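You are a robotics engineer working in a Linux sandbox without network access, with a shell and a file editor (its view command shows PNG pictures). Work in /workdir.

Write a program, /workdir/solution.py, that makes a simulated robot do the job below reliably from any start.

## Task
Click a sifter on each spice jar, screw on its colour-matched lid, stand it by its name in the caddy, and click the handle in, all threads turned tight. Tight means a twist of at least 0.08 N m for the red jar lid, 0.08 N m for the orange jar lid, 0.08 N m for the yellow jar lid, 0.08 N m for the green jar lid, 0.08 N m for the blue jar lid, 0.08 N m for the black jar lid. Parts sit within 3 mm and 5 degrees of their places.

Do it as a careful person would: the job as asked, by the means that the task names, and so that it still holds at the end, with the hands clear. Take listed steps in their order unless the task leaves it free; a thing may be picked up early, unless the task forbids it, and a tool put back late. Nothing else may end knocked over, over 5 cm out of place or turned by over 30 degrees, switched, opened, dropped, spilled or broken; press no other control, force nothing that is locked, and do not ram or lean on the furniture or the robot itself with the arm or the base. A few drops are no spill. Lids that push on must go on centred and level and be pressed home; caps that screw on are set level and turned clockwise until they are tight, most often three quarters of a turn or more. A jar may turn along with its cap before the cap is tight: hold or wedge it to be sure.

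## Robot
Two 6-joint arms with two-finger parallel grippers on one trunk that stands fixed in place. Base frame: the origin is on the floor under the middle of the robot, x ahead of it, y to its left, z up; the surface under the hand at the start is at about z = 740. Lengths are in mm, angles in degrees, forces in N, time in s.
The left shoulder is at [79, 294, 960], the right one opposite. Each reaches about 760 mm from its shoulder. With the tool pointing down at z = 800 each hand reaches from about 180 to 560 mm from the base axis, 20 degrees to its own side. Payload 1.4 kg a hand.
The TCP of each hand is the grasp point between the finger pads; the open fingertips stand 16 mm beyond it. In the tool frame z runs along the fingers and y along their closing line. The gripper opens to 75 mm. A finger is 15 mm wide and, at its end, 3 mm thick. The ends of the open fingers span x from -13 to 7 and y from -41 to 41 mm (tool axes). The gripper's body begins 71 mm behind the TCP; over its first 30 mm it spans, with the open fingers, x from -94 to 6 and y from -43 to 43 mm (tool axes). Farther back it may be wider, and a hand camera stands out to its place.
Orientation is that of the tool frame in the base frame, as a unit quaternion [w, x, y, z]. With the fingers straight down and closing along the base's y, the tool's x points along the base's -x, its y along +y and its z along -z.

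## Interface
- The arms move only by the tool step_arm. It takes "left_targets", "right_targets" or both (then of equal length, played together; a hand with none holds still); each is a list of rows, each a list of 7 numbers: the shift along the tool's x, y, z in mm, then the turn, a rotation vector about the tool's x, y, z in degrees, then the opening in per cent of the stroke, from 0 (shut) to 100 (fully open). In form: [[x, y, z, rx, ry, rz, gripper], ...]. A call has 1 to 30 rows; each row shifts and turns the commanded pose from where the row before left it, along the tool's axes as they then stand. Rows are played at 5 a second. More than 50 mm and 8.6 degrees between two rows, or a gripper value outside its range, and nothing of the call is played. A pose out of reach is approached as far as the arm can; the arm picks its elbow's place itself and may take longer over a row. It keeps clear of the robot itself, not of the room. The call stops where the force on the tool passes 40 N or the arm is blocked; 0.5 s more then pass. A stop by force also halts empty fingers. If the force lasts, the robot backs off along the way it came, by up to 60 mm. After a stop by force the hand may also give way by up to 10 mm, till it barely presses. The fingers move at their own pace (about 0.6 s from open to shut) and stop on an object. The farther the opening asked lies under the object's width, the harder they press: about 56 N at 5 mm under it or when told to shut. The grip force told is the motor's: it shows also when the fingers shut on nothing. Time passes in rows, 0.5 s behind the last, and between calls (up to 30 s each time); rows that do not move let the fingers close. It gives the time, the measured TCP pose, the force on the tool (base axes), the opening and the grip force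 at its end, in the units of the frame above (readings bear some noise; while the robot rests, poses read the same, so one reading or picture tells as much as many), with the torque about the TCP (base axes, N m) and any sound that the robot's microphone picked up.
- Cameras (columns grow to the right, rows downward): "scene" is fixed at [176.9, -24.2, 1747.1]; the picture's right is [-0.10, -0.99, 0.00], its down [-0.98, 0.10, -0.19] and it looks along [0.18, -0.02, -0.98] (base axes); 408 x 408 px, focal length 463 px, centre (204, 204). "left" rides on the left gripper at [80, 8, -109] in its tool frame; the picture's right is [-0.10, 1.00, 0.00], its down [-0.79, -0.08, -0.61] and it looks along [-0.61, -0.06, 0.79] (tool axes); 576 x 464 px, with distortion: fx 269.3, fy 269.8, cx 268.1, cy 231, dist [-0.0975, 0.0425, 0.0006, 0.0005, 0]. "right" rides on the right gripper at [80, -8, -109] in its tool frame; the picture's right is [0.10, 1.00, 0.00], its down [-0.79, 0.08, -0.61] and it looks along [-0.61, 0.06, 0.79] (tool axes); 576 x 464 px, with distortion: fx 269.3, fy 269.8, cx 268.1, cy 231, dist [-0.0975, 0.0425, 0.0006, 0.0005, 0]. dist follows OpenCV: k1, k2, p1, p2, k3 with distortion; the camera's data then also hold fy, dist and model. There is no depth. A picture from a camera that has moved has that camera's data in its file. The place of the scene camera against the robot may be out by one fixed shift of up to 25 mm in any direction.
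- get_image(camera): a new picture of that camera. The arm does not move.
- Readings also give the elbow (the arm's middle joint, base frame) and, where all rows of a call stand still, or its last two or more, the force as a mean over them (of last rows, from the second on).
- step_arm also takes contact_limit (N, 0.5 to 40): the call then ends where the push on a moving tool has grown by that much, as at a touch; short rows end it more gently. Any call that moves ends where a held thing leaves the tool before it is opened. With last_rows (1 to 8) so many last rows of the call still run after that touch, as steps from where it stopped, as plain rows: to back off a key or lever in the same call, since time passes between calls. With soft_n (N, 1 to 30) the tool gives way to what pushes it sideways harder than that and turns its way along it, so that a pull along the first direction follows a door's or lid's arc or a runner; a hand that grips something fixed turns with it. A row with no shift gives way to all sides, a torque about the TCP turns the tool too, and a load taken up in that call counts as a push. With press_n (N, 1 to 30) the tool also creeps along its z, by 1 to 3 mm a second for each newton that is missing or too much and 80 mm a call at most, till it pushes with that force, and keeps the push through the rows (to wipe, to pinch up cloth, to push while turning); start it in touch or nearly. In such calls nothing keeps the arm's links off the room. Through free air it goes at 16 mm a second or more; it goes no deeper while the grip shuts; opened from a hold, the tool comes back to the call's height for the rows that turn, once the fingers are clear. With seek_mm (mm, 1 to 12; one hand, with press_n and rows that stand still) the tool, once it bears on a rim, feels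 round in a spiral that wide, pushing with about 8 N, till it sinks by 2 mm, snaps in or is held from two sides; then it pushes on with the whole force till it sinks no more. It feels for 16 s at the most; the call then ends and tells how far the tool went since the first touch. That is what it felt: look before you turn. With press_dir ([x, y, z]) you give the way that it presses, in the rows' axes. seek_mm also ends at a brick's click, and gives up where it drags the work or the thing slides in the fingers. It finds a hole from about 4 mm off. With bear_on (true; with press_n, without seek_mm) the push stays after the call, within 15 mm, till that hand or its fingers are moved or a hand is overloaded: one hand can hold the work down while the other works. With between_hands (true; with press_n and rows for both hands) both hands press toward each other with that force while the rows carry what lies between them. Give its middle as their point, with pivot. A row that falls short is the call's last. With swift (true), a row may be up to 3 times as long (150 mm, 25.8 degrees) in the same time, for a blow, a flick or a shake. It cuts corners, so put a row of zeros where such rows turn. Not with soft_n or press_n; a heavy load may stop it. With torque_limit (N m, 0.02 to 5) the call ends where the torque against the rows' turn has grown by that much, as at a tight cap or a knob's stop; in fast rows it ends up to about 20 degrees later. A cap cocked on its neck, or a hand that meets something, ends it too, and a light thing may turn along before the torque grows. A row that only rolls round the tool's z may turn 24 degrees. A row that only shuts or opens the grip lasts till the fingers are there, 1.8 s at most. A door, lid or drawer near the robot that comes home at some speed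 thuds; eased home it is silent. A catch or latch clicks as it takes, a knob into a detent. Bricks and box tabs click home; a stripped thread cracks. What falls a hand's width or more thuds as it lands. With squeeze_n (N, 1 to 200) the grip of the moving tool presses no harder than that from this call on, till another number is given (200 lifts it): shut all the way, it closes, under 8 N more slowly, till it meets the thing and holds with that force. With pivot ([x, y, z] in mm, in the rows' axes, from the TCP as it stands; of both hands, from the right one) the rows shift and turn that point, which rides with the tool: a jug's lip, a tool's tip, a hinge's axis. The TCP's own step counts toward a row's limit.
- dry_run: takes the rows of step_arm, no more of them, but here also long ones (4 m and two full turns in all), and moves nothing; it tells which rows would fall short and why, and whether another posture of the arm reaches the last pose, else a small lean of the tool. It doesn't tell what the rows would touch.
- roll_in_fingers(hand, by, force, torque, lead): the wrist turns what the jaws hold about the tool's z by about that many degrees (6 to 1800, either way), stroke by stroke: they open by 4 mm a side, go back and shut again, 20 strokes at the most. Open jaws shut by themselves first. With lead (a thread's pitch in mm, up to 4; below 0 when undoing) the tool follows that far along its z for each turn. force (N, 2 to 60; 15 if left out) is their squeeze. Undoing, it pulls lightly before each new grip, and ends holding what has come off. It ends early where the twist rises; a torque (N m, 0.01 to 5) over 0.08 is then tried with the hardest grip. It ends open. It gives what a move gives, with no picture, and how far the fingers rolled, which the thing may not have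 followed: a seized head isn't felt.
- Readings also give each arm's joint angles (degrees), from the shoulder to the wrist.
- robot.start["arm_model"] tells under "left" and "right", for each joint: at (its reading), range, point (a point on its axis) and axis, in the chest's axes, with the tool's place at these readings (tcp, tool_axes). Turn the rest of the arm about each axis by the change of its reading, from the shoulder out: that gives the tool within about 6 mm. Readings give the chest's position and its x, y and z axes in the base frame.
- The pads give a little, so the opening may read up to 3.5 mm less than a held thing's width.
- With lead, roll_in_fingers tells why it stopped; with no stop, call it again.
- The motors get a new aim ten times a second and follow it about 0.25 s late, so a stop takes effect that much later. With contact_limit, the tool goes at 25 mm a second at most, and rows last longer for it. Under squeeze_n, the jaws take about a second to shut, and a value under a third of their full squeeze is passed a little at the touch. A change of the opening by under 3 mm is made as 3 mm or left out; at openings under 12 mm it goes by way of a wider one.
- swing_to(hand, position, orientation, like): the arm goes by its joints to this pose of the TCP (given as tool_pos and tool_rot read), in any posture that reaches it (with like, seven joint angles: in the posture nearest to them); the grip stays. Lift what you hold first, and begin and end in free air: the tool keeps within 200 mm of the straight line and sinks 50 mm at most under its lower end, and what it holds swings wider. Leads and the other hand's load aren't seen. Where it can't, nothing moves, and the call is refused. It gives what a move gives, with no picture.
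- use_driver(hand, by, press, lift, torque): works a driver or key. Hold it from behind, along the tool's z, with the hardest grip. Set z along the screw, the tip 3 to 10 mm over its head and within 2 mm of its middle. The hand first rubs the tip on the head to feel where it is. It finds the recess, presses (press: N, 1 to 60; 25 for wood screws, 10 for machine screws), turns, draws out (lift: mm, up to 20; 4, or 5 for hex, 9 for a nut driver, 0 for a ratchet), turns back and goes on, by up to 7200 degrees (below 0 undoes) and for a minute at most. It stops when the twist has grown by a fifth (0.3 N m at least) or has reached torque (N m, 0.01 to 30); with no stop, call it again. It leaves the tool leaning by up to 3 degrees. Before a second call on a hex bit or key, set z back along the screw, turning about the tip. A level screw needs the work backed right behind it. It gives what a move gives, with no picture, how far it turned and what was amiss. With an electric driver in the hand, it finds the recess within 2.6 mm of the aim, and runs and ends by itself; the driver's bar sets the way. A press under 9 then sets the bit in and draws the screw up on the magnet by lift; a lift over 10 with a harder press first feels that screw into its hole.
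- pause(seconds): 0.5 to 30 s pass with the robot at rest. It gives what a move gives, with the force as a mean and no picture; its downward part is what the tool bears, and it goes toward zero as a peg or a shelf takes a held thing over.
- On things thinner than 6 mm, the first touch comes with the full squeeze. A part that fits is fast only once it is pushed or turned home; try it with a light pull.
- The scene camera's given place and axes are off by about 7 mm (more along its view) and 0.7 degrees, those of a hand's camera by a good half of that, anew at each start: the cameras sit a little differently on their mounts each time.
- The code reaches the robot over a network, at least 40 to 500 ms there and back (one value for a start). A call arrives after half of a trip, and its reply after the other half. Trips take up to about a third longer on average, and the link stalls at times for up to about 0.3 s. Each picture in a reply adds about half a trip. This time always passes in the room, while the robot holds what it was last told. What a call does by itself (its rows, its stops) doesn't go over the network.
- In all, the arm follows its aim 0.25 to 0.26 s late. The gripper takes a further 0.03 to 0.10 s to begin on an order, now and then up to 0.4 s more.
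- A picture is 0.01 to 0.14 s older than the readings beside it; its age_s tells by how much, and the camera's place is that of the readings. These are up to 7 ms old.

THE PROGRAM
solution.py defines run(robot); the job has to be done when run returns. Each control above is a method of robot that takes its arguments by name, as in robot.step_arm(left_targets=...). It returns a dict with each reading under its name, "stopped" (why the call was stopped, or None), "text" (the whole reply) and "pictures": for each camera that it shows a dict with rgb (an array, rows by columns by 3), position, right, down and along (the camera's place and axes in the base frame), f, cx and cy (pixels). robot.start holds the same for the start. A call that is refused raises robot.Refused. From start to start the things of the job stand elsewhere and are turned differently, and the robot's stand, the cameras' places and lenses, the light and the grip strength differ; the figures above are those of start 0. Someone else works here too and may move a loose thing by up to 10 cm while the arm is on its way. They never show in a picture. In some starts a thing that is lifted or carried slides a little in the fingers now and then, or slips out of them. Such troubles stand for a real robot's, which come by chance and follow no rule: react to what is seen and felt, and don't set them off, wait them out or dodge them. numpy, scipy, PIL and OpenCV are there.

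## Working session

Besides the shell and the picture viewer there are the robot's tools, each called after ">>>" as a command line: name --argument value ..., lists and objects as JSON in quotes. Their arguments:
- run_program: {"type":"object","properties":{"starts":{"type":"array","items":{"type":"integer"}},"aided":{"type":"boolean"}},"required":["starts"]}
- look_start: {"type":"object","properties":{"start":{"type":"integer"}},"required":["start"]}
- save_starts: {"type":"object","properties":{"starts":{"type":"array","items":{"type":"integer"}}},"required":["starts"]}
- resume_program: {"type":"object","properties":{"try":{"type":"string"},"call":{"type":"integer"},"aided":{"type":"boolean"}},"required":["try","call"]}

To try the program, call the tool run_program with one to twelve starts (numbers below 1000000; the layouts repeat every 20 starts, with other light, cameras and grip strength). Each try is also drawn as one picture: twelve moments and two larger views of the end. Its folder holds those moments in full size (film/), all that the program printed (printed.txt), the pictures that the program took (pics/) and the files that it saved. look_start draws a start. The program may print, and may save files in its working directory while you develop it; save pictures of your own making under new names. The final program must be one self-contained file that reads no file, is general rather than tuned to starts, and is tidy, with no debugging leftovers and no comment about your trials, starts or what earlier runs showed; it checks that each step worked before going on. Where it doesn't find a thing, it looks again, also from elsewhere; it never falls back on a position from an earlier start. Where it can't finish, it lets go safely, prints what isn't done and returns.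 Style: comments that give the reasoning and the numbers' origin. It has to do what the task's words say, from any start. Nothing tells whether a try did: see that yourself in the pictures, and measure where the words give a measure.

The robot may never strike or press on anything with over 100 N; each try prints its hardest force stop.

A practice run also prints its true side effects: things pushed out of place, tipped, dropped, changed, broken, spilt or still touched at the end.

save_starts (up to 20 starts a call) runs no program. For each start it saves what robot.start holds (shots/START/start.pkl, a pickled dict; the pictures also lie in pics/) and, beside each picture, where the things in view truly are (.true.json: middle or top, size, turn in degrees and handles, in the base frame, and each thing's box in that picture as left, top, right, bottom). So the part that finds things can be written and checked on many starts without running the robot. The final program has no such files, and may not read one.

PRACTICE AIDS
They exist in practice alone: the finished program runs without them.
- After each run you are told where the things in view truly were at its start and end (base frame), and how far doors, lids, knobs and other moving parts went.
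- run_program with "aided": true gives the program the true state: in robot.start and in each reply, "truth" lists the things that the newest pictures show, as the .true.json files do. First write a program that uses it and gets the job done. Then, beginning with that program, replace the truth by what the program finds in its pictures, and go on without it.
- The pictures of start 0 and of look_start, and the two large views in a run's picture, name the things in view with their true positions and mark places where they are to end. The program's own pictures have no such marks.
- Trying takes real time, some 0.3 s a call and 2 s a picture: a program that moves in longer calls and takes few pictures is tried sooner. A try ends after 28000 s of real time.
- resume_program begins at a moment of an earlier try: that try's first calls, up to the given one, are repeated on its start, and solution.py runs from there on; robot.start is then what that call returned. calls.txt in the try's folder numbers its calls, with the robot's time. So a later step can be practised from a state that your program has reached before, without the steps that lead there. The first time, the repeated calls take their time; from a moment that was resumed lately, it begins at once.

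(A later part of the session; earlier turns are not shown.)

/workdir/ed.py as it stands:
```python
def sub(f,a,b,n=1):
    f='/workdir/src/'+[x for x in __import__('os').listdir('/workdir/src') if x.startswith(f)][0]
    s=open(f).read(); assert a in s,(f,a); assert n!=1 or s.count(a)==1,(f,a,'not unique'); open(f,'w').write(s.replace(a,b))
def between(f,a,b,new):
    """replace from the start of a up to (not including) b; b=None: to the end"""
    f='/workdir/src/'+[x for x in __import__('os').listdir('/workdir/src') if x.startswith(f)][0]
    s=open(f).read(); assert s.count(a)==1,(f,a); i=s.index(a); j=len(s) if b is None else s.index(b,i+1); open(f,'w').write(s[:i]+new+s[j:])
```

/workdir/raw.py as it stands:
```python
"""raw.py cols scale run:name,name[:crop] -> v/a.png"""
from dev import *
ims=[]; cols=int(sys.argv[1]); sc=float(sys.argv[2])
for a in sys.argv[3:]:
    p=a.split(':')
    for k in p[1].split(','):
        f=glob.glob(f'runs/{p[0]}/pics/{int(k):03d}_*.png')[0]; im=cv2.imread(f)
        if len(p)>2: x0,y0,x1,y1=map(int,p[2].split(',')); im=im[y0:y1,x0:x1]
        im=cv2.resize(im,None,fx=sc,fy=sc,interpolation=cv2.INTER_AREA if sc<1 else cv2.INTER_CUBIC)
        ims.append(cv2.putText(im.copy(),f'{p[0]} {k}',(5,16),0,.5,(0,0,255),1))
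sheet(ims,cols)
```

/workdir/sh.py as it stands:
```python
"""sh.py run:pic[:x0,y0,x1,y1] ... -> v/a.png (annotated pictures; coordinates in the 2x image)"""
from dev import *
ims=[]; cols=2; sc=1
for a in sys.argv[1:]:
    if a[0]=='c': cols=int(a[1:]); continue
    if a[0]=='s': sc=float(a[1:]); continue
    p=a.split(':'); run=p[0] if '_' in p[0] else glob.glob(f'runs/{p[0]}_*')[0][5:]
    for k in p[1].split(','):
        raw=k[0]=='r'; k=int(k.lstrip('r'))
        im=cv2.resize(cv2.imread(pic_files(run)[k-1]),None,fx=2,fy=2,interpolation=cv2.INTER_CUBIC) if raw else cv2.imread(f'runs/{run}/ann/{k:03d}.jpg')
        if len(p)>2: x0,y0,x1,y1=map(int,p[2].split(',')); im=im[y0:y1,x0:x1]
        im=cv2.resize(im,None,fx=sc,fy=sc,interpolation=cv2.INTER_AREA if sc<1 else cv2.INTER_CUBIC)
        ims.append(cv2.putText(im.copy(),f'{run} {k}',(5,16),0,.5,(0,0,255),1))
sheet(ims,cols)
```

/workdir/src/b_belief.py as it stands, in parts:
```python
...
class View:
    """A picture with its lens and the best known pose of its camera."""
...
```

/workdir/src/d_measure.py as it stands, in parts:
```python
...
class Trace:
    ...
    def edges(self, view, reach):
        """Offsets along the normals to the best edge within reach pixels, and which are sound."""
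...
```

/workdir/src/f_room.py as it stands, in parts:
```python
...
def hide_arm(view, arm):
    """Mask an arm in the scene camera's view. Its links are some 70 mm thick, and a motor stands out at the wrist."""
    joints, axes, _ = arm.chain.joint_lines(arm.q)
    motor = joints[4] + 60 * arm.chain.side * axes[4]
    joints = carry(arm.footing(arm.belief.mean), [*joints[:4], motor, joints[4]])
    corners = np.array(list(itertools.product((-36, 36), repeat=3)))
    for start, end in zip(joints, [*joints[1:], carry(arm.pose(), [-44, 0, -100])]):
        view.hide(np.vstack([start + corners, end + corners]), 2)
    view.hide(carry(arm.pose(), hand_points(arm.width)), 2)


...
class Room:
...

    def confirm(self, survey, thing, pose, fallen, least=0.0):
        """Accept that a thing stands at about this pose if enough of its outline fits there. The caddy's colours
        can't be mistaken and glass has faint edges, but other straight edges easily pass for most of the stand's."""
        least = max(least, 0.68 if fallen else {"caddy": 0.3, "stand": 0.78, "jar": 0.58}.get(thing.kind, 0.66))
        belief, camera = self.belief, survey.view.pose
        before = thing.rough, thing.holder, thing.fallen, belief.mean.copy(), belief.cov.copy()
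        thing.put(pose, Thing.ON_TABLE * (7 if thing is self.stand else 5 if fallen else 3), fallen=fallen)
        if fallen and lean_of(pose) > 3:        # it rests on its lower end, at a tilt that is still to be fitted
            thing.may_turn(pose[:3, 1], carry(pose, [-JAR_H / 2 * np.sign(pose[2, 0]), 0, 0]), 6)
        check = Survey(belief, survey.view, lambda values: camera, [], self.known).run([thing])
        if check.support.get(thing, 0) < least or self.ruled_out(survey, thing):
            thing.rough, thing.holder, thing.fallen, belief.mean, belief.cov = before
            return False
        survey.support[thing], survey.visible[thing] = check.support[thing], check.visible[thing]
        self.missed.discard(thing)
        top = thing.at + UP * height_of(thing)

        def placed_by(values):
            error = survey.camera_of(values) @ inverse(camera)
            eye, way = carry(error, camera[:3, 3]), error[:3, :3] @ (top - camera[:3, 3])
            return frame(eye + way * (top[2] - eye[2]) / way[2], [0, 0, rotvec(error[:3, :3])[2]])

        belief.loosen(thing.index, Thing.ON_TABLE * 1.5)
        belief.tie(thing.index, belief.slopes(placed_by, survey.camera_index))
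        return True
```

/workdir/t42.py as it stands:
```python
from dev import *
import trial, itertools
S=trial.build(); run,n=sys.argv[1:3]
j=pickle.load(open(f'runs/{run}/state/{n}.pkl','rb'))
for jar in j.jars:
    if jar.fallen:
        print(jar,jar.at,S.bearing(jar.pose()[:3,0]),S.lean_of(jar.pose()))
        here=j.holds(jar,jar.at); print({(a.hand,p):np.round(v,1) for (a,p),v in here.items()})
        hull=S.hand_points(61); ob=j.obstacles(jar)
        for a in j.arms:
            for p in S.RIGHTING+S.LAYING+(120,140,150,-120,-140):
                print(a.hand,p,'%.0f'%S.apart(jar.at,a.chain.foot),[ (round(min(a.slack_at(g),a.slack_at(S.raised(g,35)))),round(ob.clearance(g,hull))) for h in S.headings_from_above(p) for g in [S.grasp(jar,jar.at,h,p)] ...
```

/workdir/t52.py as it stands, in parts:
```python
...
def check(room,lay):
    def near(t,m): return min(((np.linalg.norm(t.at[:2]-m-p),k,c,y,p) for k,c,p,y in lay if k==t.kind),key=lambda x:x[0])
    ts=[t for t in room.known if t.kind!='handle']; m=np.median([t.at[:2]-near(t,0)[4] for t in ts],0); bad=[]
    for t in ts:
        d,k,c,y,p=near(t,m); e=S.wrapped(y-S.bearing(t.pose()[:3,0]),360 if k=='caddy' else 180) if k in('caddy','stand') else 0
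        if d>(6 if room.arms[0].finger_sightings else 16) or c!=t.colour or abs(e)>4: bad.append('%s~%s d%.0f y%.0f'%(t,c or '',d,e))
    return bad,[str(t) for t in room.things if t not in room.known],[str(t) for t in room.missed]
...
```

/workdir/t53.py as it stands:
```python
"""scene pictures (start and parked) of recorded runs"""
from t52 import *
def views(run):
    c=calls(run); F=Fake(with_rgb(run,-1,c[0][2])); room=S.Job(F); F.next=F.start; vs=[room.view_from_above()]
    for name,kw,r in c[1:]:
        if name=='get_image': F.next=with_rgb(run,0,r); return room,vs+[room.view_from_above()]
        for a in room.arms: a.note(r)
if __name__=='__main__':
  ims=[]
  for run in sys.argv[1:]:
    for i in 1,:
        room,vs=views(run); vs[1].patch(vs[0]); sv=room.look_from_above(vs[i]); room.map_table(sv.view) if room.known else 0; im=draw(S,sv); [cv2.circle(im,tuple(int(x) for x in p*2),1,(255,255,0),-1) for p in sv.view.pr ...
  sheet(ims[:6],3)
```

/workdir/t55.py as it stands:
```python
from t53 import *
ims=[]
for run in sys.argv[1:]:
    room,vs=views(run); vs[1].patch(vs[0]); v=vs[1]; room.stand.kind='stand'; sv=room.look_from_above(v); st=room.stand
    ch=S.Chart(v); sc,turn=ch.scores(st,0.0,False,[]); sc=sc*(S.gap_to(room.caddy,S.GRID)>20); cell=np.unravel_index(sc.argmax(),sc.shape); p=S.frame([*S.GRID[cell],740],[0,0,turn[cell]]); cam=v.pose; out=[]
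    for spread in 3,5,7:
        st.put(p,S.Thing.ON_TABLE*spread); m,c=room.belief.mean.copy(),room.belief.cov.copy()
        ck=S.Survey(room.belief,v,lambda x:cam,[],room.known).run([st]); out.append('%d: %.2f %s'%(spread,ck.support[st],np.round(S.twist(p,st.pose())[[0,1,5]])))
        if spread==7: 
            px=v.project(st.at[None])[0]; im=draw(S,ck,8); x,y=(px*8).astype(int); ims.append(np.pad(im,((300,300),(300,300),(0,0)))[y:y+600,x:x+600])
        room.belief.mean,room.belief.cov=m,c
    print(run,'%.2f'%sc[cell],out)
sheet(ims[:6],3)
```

View /workdir/v/a.png

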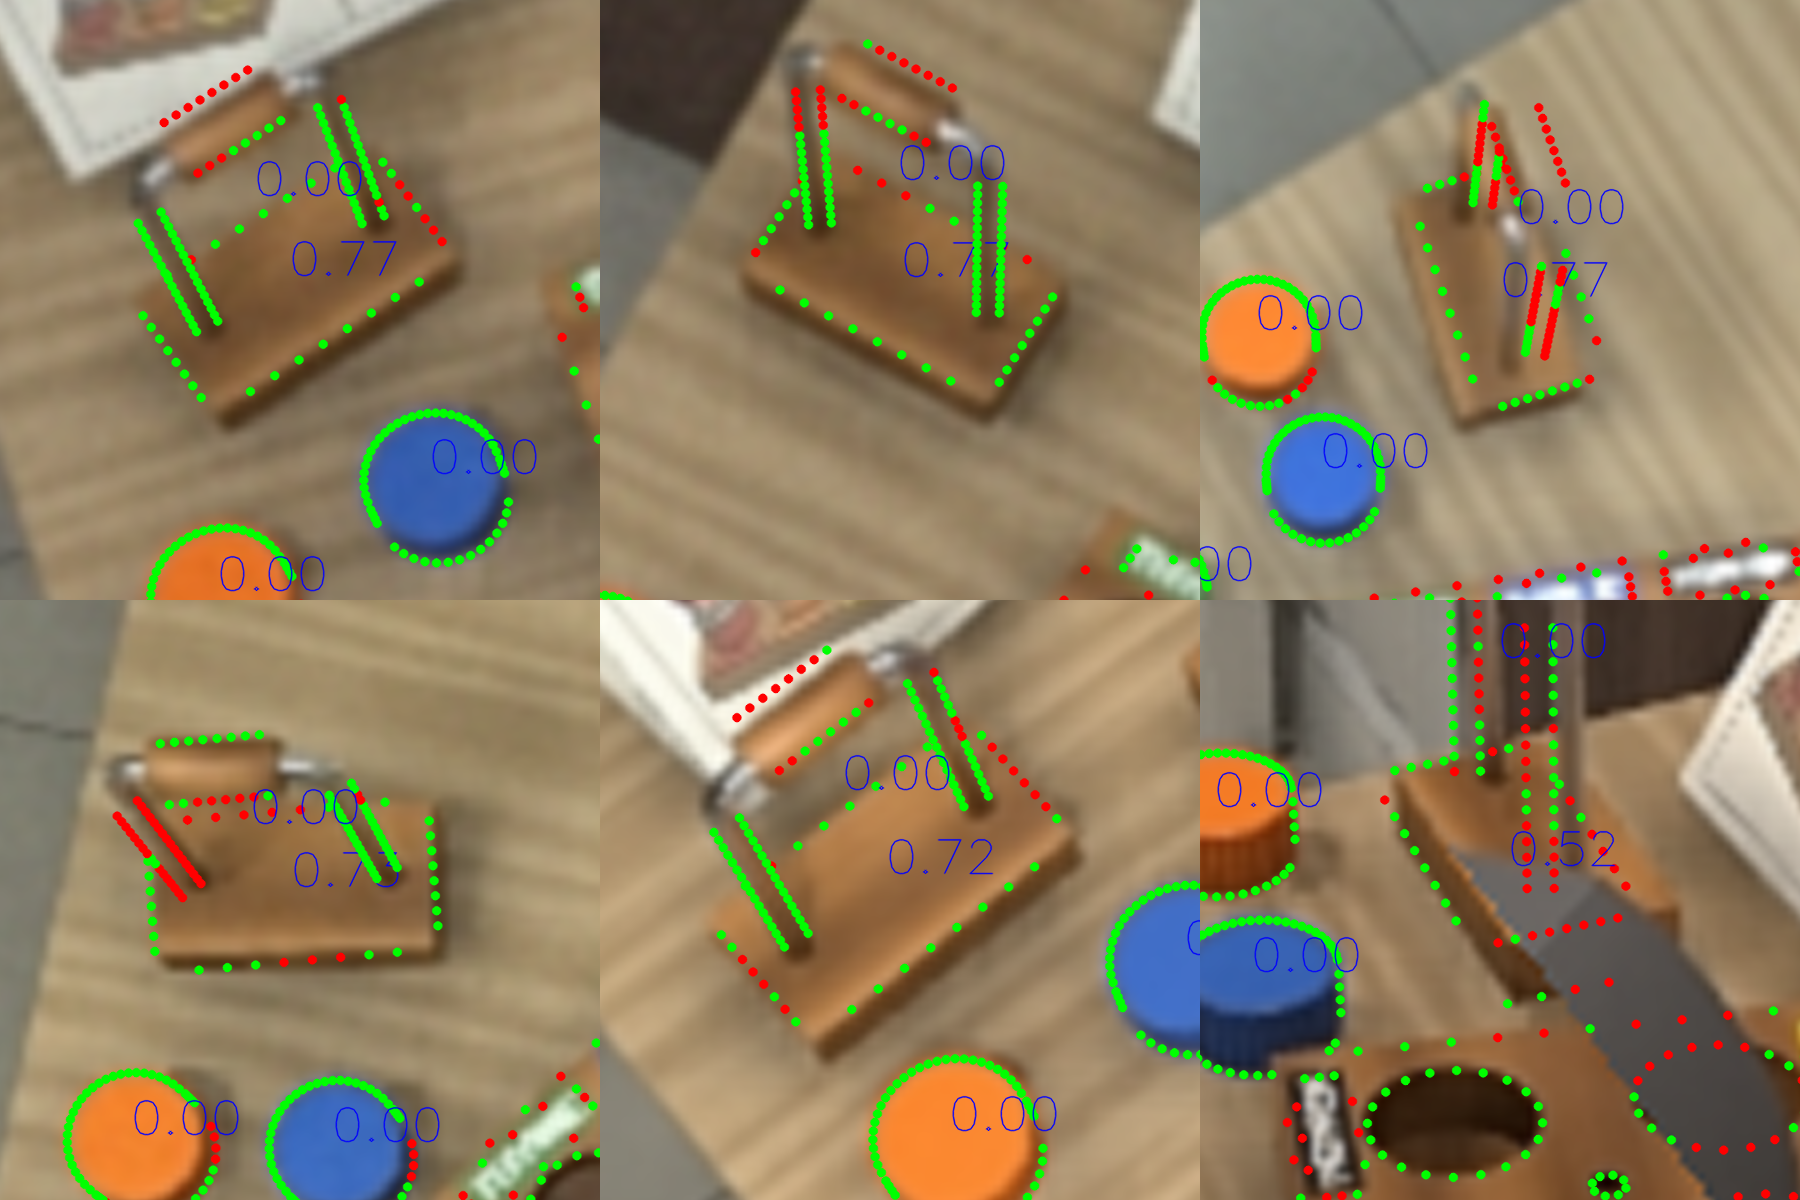

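```bash
cd /workdir && sed -n 1,22p /dev/null; sed -n '/PRACTICE drop/,$p' runs/032_start202/log.txt | grep -n "" | sed -n '1,1p'; awk -F'[[|]' '$2>=560 && $2<=602' runs/032_start202/log.txt | cut -c1-260; python raw.py 3 1.2 032_start202:$(ls runs/032_start202/pics | grep png | grep -v ^000 | sed -n '115,120p' | sed 's/.png//' | paste -sd,)
```

```text
1:[31|73] PRACTICE drop red jar row 6
[561|1093] PRINT Setback: practice drop.
[563|1096] overview
[565|1100]   pic 110 scene n=9 sup=0.71 MOVED black jar[-16.5  37.3   0. ] cpu 1.0
[565|1100] LANDED black jar ('upright', array([ 436., -142.,  740.]), 0) truth ([447.0, -156.0, 785.0], 28)
[565|1100] --- next (plan 0.1s)
[565|1100] stand_in_well black jar R 28 22.8 70.1
[565|1100] pick R black jar 28 22.8
[567|1106]   pic 111 right n=3 sup=0.93 dhand [ 0.  -0.   0.2] cpu 0.0
[567|1106] PRINT Setback: the black jar isn't to be seen in its place.
[567|1106] overview
[569|1110]   pic 112 scene n=9 sup=0.75 cpu 0.0
[569|1110] LANDED black jar ('upright', array([ 438., -140.,  740.]), 0) truth ([447.0, -156.0, 785.0], 28)
[569|1110] --- next (plan 0.1s)
[569|1110] stand_in_well black jar R 28 22.9 70.1
[569|1110] pick R black jar 28 22.9
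[571|1115]   pic 113 right n=3 sup=0.92 dhand [0.1 0.1 0.5] cpu 0.0
[571|1115] PRINT Setback: the black jar isn't to be seen in its place.
[571|1115] overview
[573|1120]   pic 114 scene n=9 sup=0.71 cpu 0.0
[573|1120] LANDED black jar ('upright', array([ 438., -140.,  740.]), 0) truth ([447.0, -156.0, 785.0], 28)
[573|1120] --- next (plan 0.1s)
[573|1120] stand_in_well black jar L 50 10.7 -35.6
[573|1120] pick L black jar 50 10.7
[576|1128]   pic 115 left n=5 sup=0.87 dhand [-0.3 -0.5 -0.3] cpu 0.0
[576|1128] PRINT Setback: the black jar isn't to be seen in its place.
[576|1128] overview
[579|1136]   pic 116 scene n=9 sup=0.76 cpu 0.0
[579|1136] LANDED black jar ('upright', array([ 438., -140.,  740.]), 0) truth ([447.0, -156.0, 785.0], 28)
[579|1136] --- next (plan 0.1s)
[579|1136] stand_in_well black jar R 28 62.9 70.1
[579|1136] pick R black jar 28 62.9
[581|1142]   pic 117 right n=4 sup=0.81 dhand [ 0.4 -0.2 -0.1] MISSED black jar cpu 2.9
[581|1142] PRINT Setback: the black jar isn't to be seen in its place.
[581|1142] overview
[583|1151]   pic 118 scene n=9 sup=0.77 cpu 0.0
[583|1151] LANDED black jar ('upright', array([ 438., -140.,  740.]), 0) truth ([447.0, -156.0, 785.0], 28)
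[583|1151] --- next (plan 0.1s)
[583|1151] stand_in_well black jar R 28 22.9 70.1
[583|1151] pick R black jar 28 22.9
[585|1156]   pic 119 right n=3 sup=0.93 dhand [0.  0.1 0.4] cpu 0.0
[585|1156] PRINT Setback: the black jar isn't to be seen in its place.
[585|1156] overview
[587|1161]   pic 120 scene n=9 sup=0.79 cpu 0.0
[587|1161] LANDED black jar ('upright', array([ 438., -140.,  740.]), 0) truth ([447.0, -156.0, 785.0], 28)
[587|1161] --- next (plan 0.1s)
[587|1161] stand_in_well black jar L 50 10.7 -35.6
[587|1161] pick L black jar 50 10.7
[590|1169]   pic 121 left n=6 sup=0.86 dhand [-0.1 -0.4  0.6] MISSED black jar cpu 0.7
[590|1169] PRINT Setback: the black jar isn't to be seen in its place.
[590|1169] overview
[593|1178]   pic 122 scene n=9 sup=0.71 MISSED black jar cpu 1.6
[595|1184]   pic 123 right n=5 sup=0.92 dhand [ 0.1 -0.4  0.2] MISSED black jar cpu 2.2
[597|1190]   pic 124 right n=4 sup=0.88 dhand [-0.1  0.1 -0.7] MISSED black jar cpu 2.5
[599|1198]   pic 125 right n=6 sup=0.91 dhand [-0.5  0.2 -0.5] MISSED black jar cpu 2.6
[599|1198] PRINT The black jar can't be found.
[599|1198] LANDED black jar lost truth ([447.0, -156.0, 785.0], 28)
[599|1198] --- next (plan 0.0s)
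[599|1198] comb_table
[599|1198] overview
[601|1205]   pic 126 scene n=8 sup=0.70 cpu 1.9Traceback (most recent call last):
  File "/workdir/raw.py", line 7, in <module>
    f=glob.glob(f'runs/{p[0]}/pics/{int(k):03d}_*.png')[0]; im=cv2.imread(f)
                                    ~~~^^^
ValueError: invalid literal for int() with base 10: '626_right'
```

View /workdir/v/a.png

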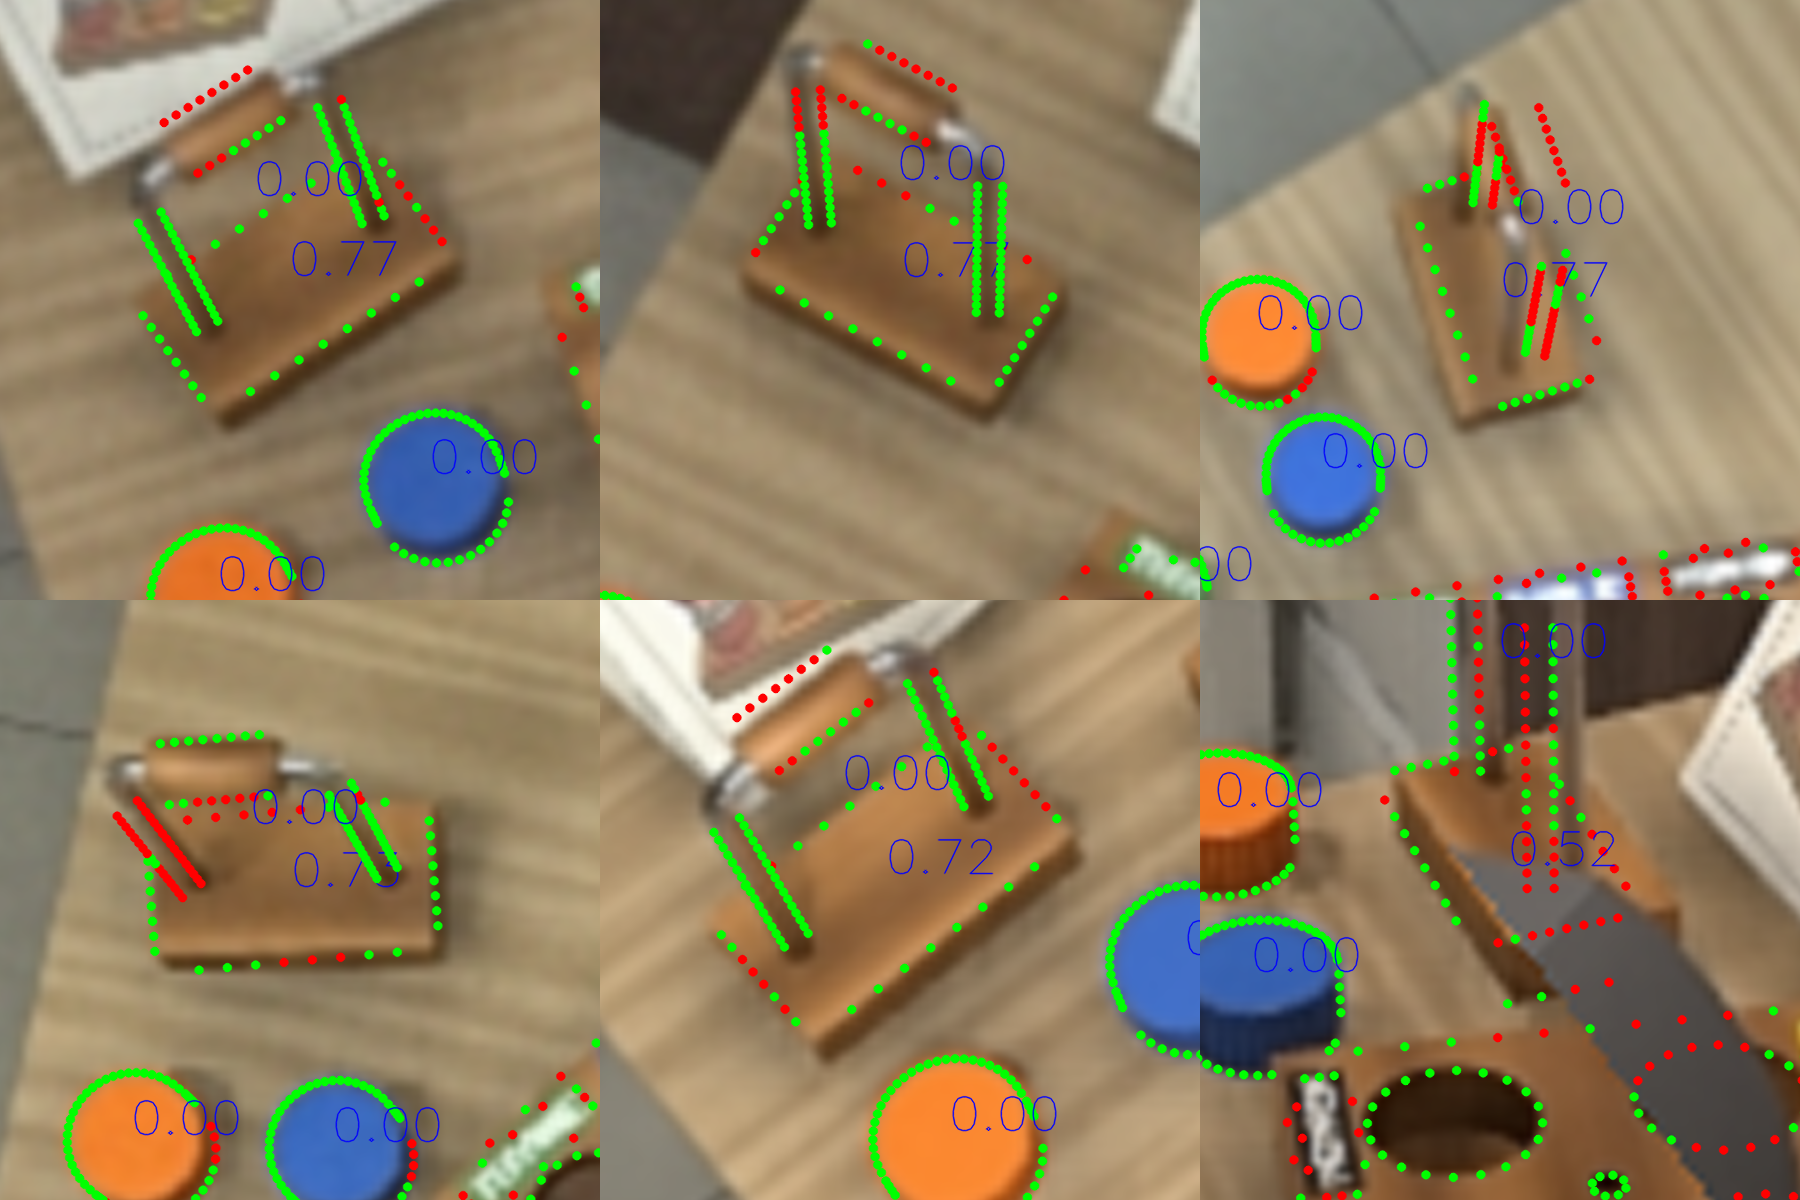

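```bash
cd /workdir
python sh.py c3 s0.62 032_start202:111,115,117,123,124,125
```

```text
(no output)
```

View /workdir/v/a.png

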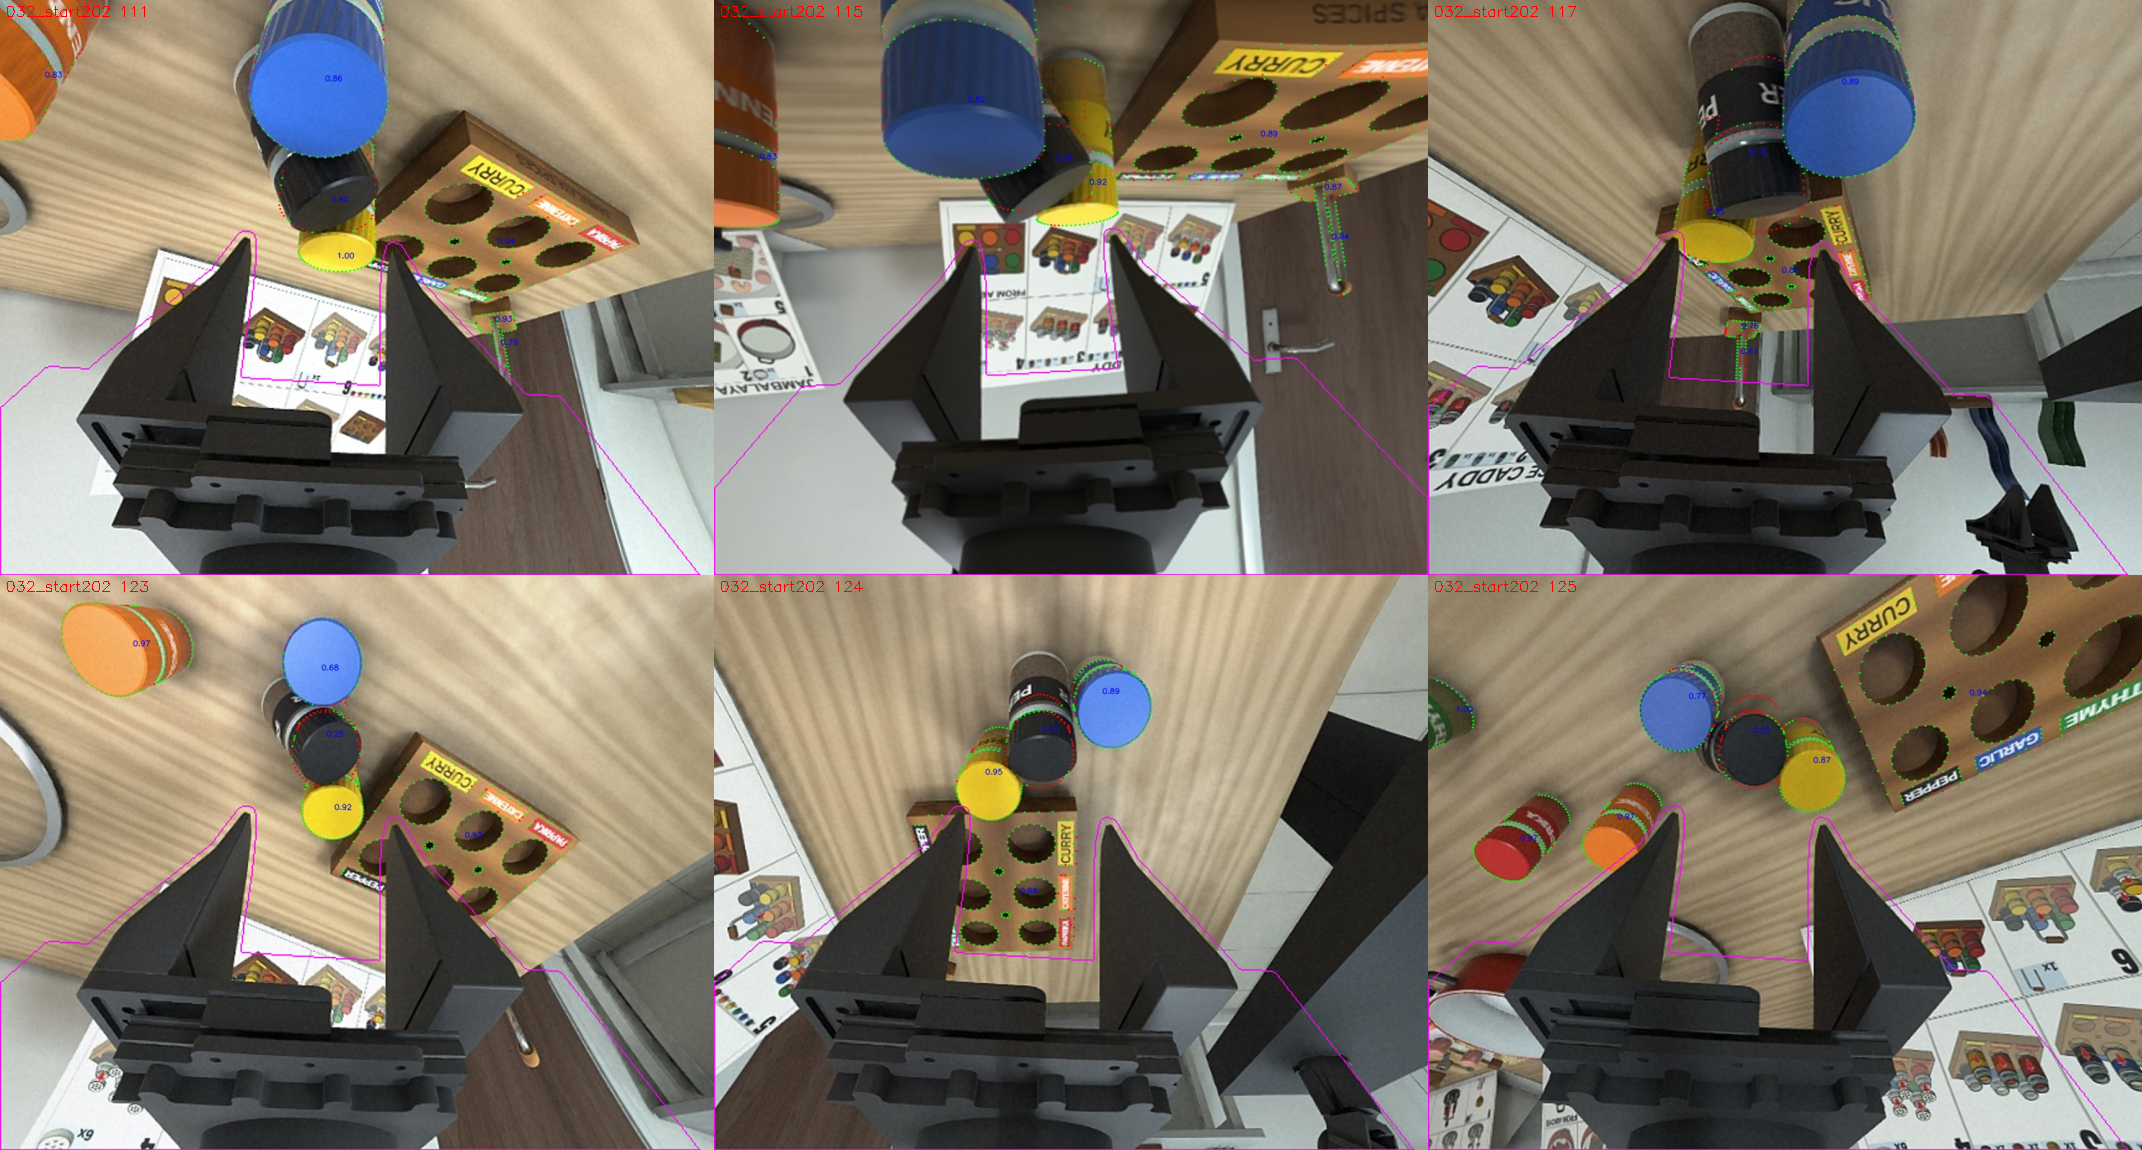

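```bash
cd /workdir && grep -n "can't be found\|LANDED black\|job is\|Not done" runs/032_start202/log.txt | tail -5 | cut -c1-200; python - <<'E'
from ed import *
between('f_',"    def confirm(self","        belief, camera = self.belief, survey.view.pose","""    def confirm(self, survey, thing, pose, fallen, least=0.0):
        \"\"\"Accept that a thing stands at about this pose if enough of its outline fits there.\"\"\"
        # The caddy's colours can't be mistaken; wood on wood and glass have faint edges.
        share, spread = (0.68, 5) if fallen else ({"caddy": 0.3, "stand": 0.5, "jar": 0.58}.get(thing.kind, 0.66), 3)
        if thing is self.stand and survey.view.eye[2] < TABLE + 800:
            share, spread = 0.78, 7     # from low down, its sides look like its top, which puts it up to 2 cm off
""")
sub('f_',"Thing.ON_TABLE * (7 if thing is self.stand else 5 if fallen else 3), fallen=fallen)","Thing.ON_TABLE * spread, fallen=fallen)")
sub('f_',"if check.support.get(thing, 0) < least or","if check.support.get(thing, 0) < max(share, least) or")
sub('f_',"itertools.product((-36, 36), repeat=3)","itertools.product((-45, 45), repeat=3)")
sub('f_',"Its links are some 70 mm thick, and a motor","Its links are up to 90 mm thick, and a motor")
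E
export OMP_NUM_THREADS=1; python t53.py 032_start200 021_start78 $(ls runs | grep -E "^(020|021|027|032)_") | grep -v "\[\] \[\] \[\]"
```

```text
559:[710|1508] LANDED black jar ('fallen', array([ 459., -198.,  740.]), 0) truth ([469.0, -196.0, 763.0], 90)
570:[724|1542] LANDED black jar ('fallen', array([ 385., -192.,  740.]), 0) truth ([395.0, -190.0, 763.0], 89)
593:[755|1609] LANDED black jar ('fallen', array([ 302., -289.,  740.]), 0) truth ([314.0, -288.0, 763.0], 89)
614:[782|1665] LANDED black jar ('fallen', array([ 373., -218.,  740.]), 0) truth ([384.0, -216.0, 763.0], 89)
741:[951|1958] PRINT The job is done.
032_start200 1 hidden 0.10 [] ['stand', 'handle', 'red lid'] []
021_start78 1 hidden 0.13 ['stand~ d5 y4', 'green jar~yellow d6 y0', 'black jar~red d7 y0'] ['red jar', 'orange jar', 'yellow jar', 'sifter', 'sifter'] []
020_start62 1 hidden 0.05 ['black lid~red d70 y0'] [] []
020_start63 1 hidden 0.02 ['stand~ d1 y4'] [] []
020_start71 1 hidden 0.09 ['sifter~ d66 y0'] [] []
021_start72 1 hidden 0.02 ['stand~ d138 y4', 'black lid~yellow d97 y0'] [] []
021_start78 1 hidden 0.13 ['stand~ d5 y4', 'green jar~yellow d6 y0', 'black jar~red d7 y0'] ['red jar', 'orange jar', 'yellow jar', 'sifter', 'sifter'] []
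021_start82 1 hidden 0.10 ['black lid~red d72 y0'] [] []
021_start83 1 hidden 0.04 ['stand~ d3 y4'] [] []
027_start86 1 hidden 0.08 ['stand~ d3 y-6'] [] []
027_start91 1 hidden 0.05 ['sifter~ d67 y0'] [] []
027_start92 1 hidden 0.03 ['stand~ d135 y4', 'black lid~yellow d101 y0'] [] []
032_start200 1 hidden 0.10 [] ['stand', 'handle', 'red lid'] []
032_start202 1 hidden 0.06 ['black lid~red d73 y0'] [] []
```

View /workdir/v/a.png

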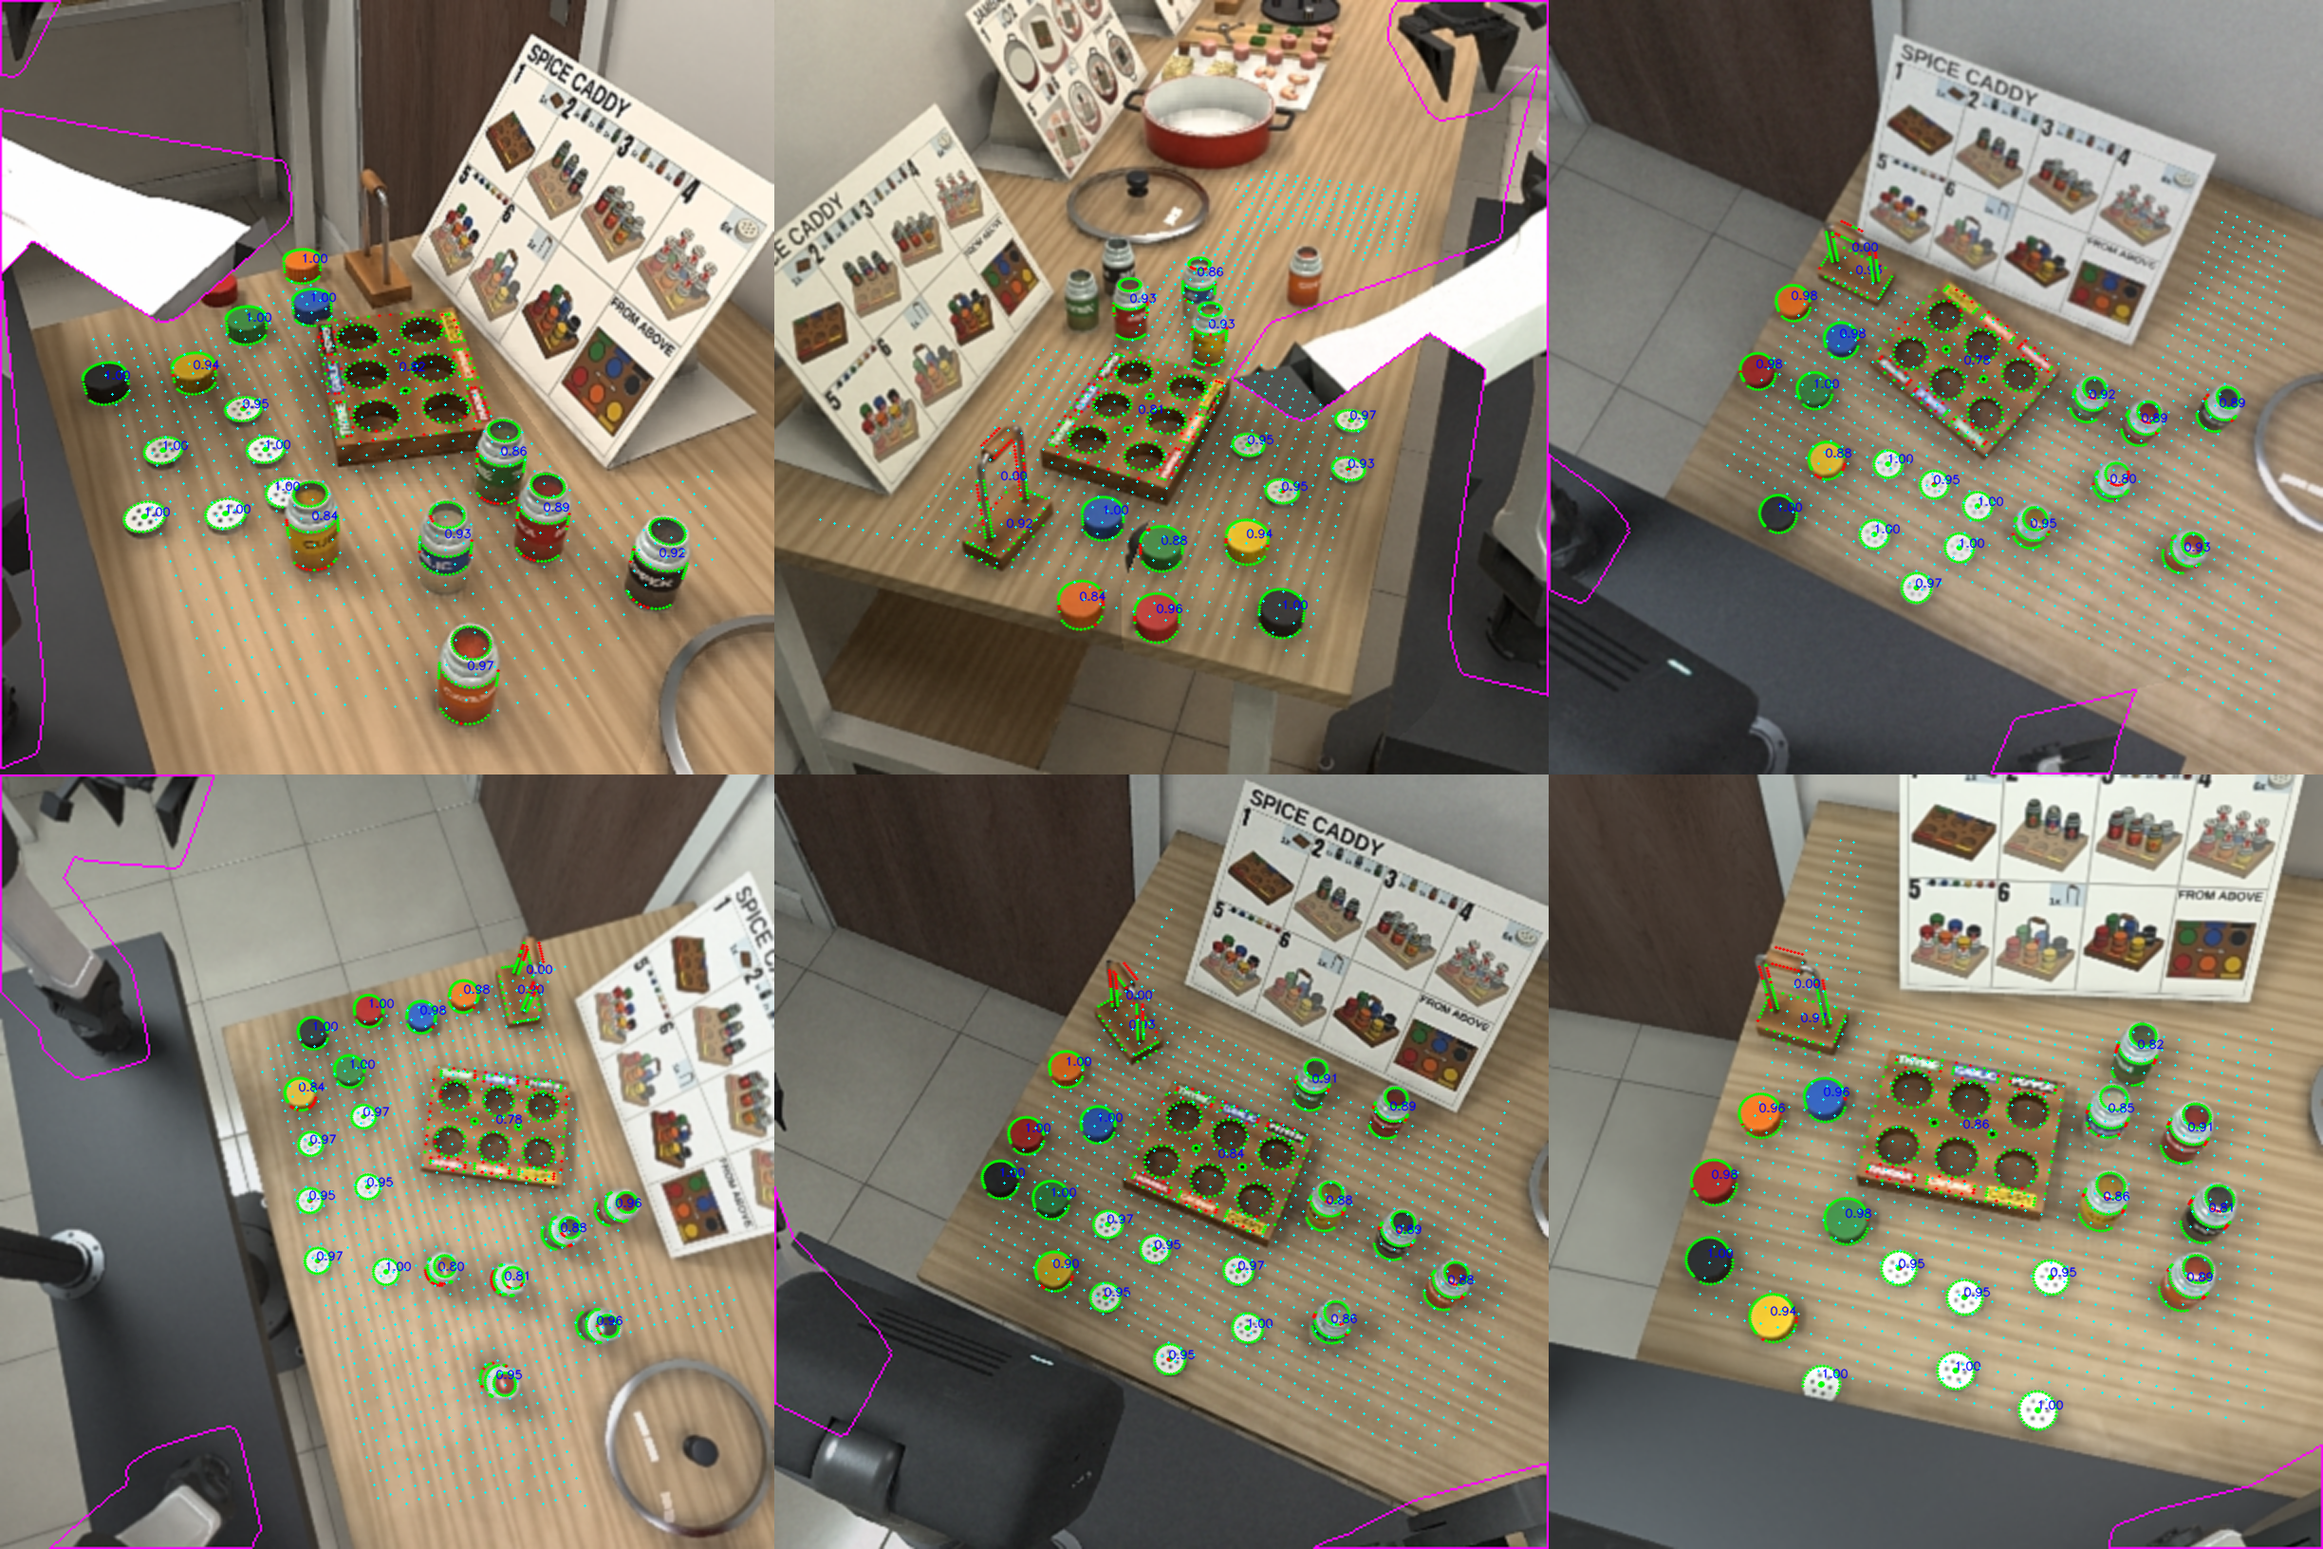

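```bash
cd /workdir && export OMP_NUM_THREADS=1; python t55.py 032_start200; python t42.py 032_start216 748 | cut -c1-200 | head -60; python sh.py c2 s0.6 032_start214:188,189,190,191
```

```text
032_start200 0.53 ['3: 0.68 [-0. -1.  0.]', '5: 0.65 [ 0. -0. -0.]', '7: 0.58 [ 1. -1. -1.]']
orange jar [ 218.08 -146.13  740.  ] 167.60111922108217 0.0013851116436614107
{}
left 50 473 [(18, -11), (17, -11), (17, -11), (17, -11), (18, -11)]
left 55 473 [(17, -11), (17, -11), (16, -11), (16, -11), (16, -11)]
left 60 473 [(16, -9), (16, -9), (15, -9), (15, -9), (15, -9)]
left -40 473 [(25, -10), (31, -10), (36, -10), (39, -10), (41, -10)]
left -45 473 [(24, -10), (30, -10), (35, -10), (40, -10), (44, -10)]
left -50 473 [(22, -10), (28, -10), (34, -10), (39, -10), (44, -10)]
left 70 473 [(14, -9), (13, -9), (13, -9), (12, -9), (12, -9)]
left 80 473 [(12, -9), (10, -9), (10, -9), (9, -9), (9, -9)]
left 90 473 [(9, -9), (7, -9), (6, -9), (5, -9), (5, -9)]
left 100 473 [(-1, -9), (4, -8), (2, -8), (1, -8), (0, -9)]
left 110 473 [(-90, -8), (-1, -8), (-3, -8), (-5, -8), (-7, -8)]
left 120 473 [(-90, -8), (-12, -8), (-8, -8), (-11, -8), (-14, -8)]
left 130 473 [(-90, -8), (-90, -8), (-15, -8), (-19, -8), (-23, -8)]
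left 140 473 [(-90, -8), (-90, -7), (-90, -7), (-90, -7), (-33, -7)]
left -70 473 [(13, -10), (22, -10), (28, -10), (34, -10), (39, -10)]
left -80 473 [(6, -9), (17, -9), (25, -9), (31, -9), (36, -9)]
left -90 473 [(-90, -7), (11, -7), (20, -7), (26, -6), (32, -6)]
left -100 473 [(-90, -7), (2, -7), (14, -6), (21, -6), (27, -4)]
left -110 473 [(-90, -4), (-90, -4), (5, -4), (14, -4), (21, -4)]
left -120 473 [(-90, -4), (-90, -4), (-90, -4), (3, -4), (12, -4)]
left -130 473 [(-90, -7), (-90, -4), (-90, -4), (-90, -4), (-90, -7)]
left 120 473 [(-90, -8), (-12, -8), (-8, -8), (-11, -8), (-14, -8)]
left 140 473 [(-90, -8), (-90, -7), (-90, -7), (-90, -7), (-33, -7)]
left 150 473 [(-90, -19), (-90, -17), (-90, -15), (-90, -17), (-90, -19)]
left -120 473 [(-90, -4), (-90, -4), (-90, -4), (3, -4), (12, -4)]
left -140 473 [(-90, -25), (-90, -18), (-90, -10), (-90, -18), (-90, -25)]
right 50 221 [(13, -11), (18, -11), (23, -11), (29, -11), (34, -11)]
right 55 221 [(10, -11), (16, -11), (22, -11), (28, -11), (34, -11)]
right 60 221 [(8, -9), (14, -9), (20, -9), (27, -9), (33, -9)]
right -40 221 [(6, -10), (13, -10), (20, -10), (23, -10), (23, -10)]
right -45 221 [(4, -10), (11, -10), (19, -10), (26, -10), (28, -10)]
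right -50 221 [(3, -10), (11, -10), (18, -10), (26, -10), (32, -10)]
right 70 221 [(5, -9), (12, -9), (19, -9), (26, -9), (31, -9)]
right 80 221 [(5, -9), (12, -9), (20, -9), (23, -9), (24, -9)]
right 90 221 [(8, -9), (11, -9), (14, -9), (16, -9), (17, -9)]
right 100 221 [(-2, -9), (2, -8), (5, -8), (8, -8), (11, -9)]
right 110 221 [(-14, -8), (-8, -8), (-4, -8), (1, -8), (4, -8)]
right 120 221 [(-25, -8), (-18, -8), (-12, -8), (-7, -8), (-2, -8)]
right 130 221 [(-35, -8), (-27, -8), (-21, -8), (-14, -8), (-9, -8)]
right 140 221 [(-45, -8), (-37, -7), (-29, -7), (-22, -7), (-15, -7)]
right -70 221 [(8, -10), (15, -10), (22, -10), (30, -10), (38, -10)]
right -80 221 [(13, -9), (20, -9), (27, -9), (34, -9), (42, -9)]
right -90 221 [(20, -7), (26, -7), (32, -7), (39, -6), (38, -6)]
right -100 221 [(28, -7), (33, -7), (39, -6), (40, -6), (33, -4)]
right -110 221 [(37, -4), (41, -4), (41, -4), (35, -4), (28, -4)]
right -120 221 [(43, -4), (38, -4), (34, -4), (28, -4), (23, -4)]
right -130 221 [(33, -7), (29, -4), (26, -4), (21, -4), (17, -7)]
right 120 221 [(-25, -8), (-18, -8), (-12, -8), (-7, -8), (-2, -8)]
right 140 221 [(-45, -8), (-37, -7), (-29, -7), (-22, -7), (-15, -7)]
right 150 221 [(-53, -19), (-45, -17), (-37, -15), (-29, -17), (-22, -19)]
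right -120 221 [(43, -4), (38, -4), (34, -4), (28, -4), (23, -4)]
right -140 221 [(22, -25), (20, -18), (17, -10), (14, -18), (10, -25)]
```

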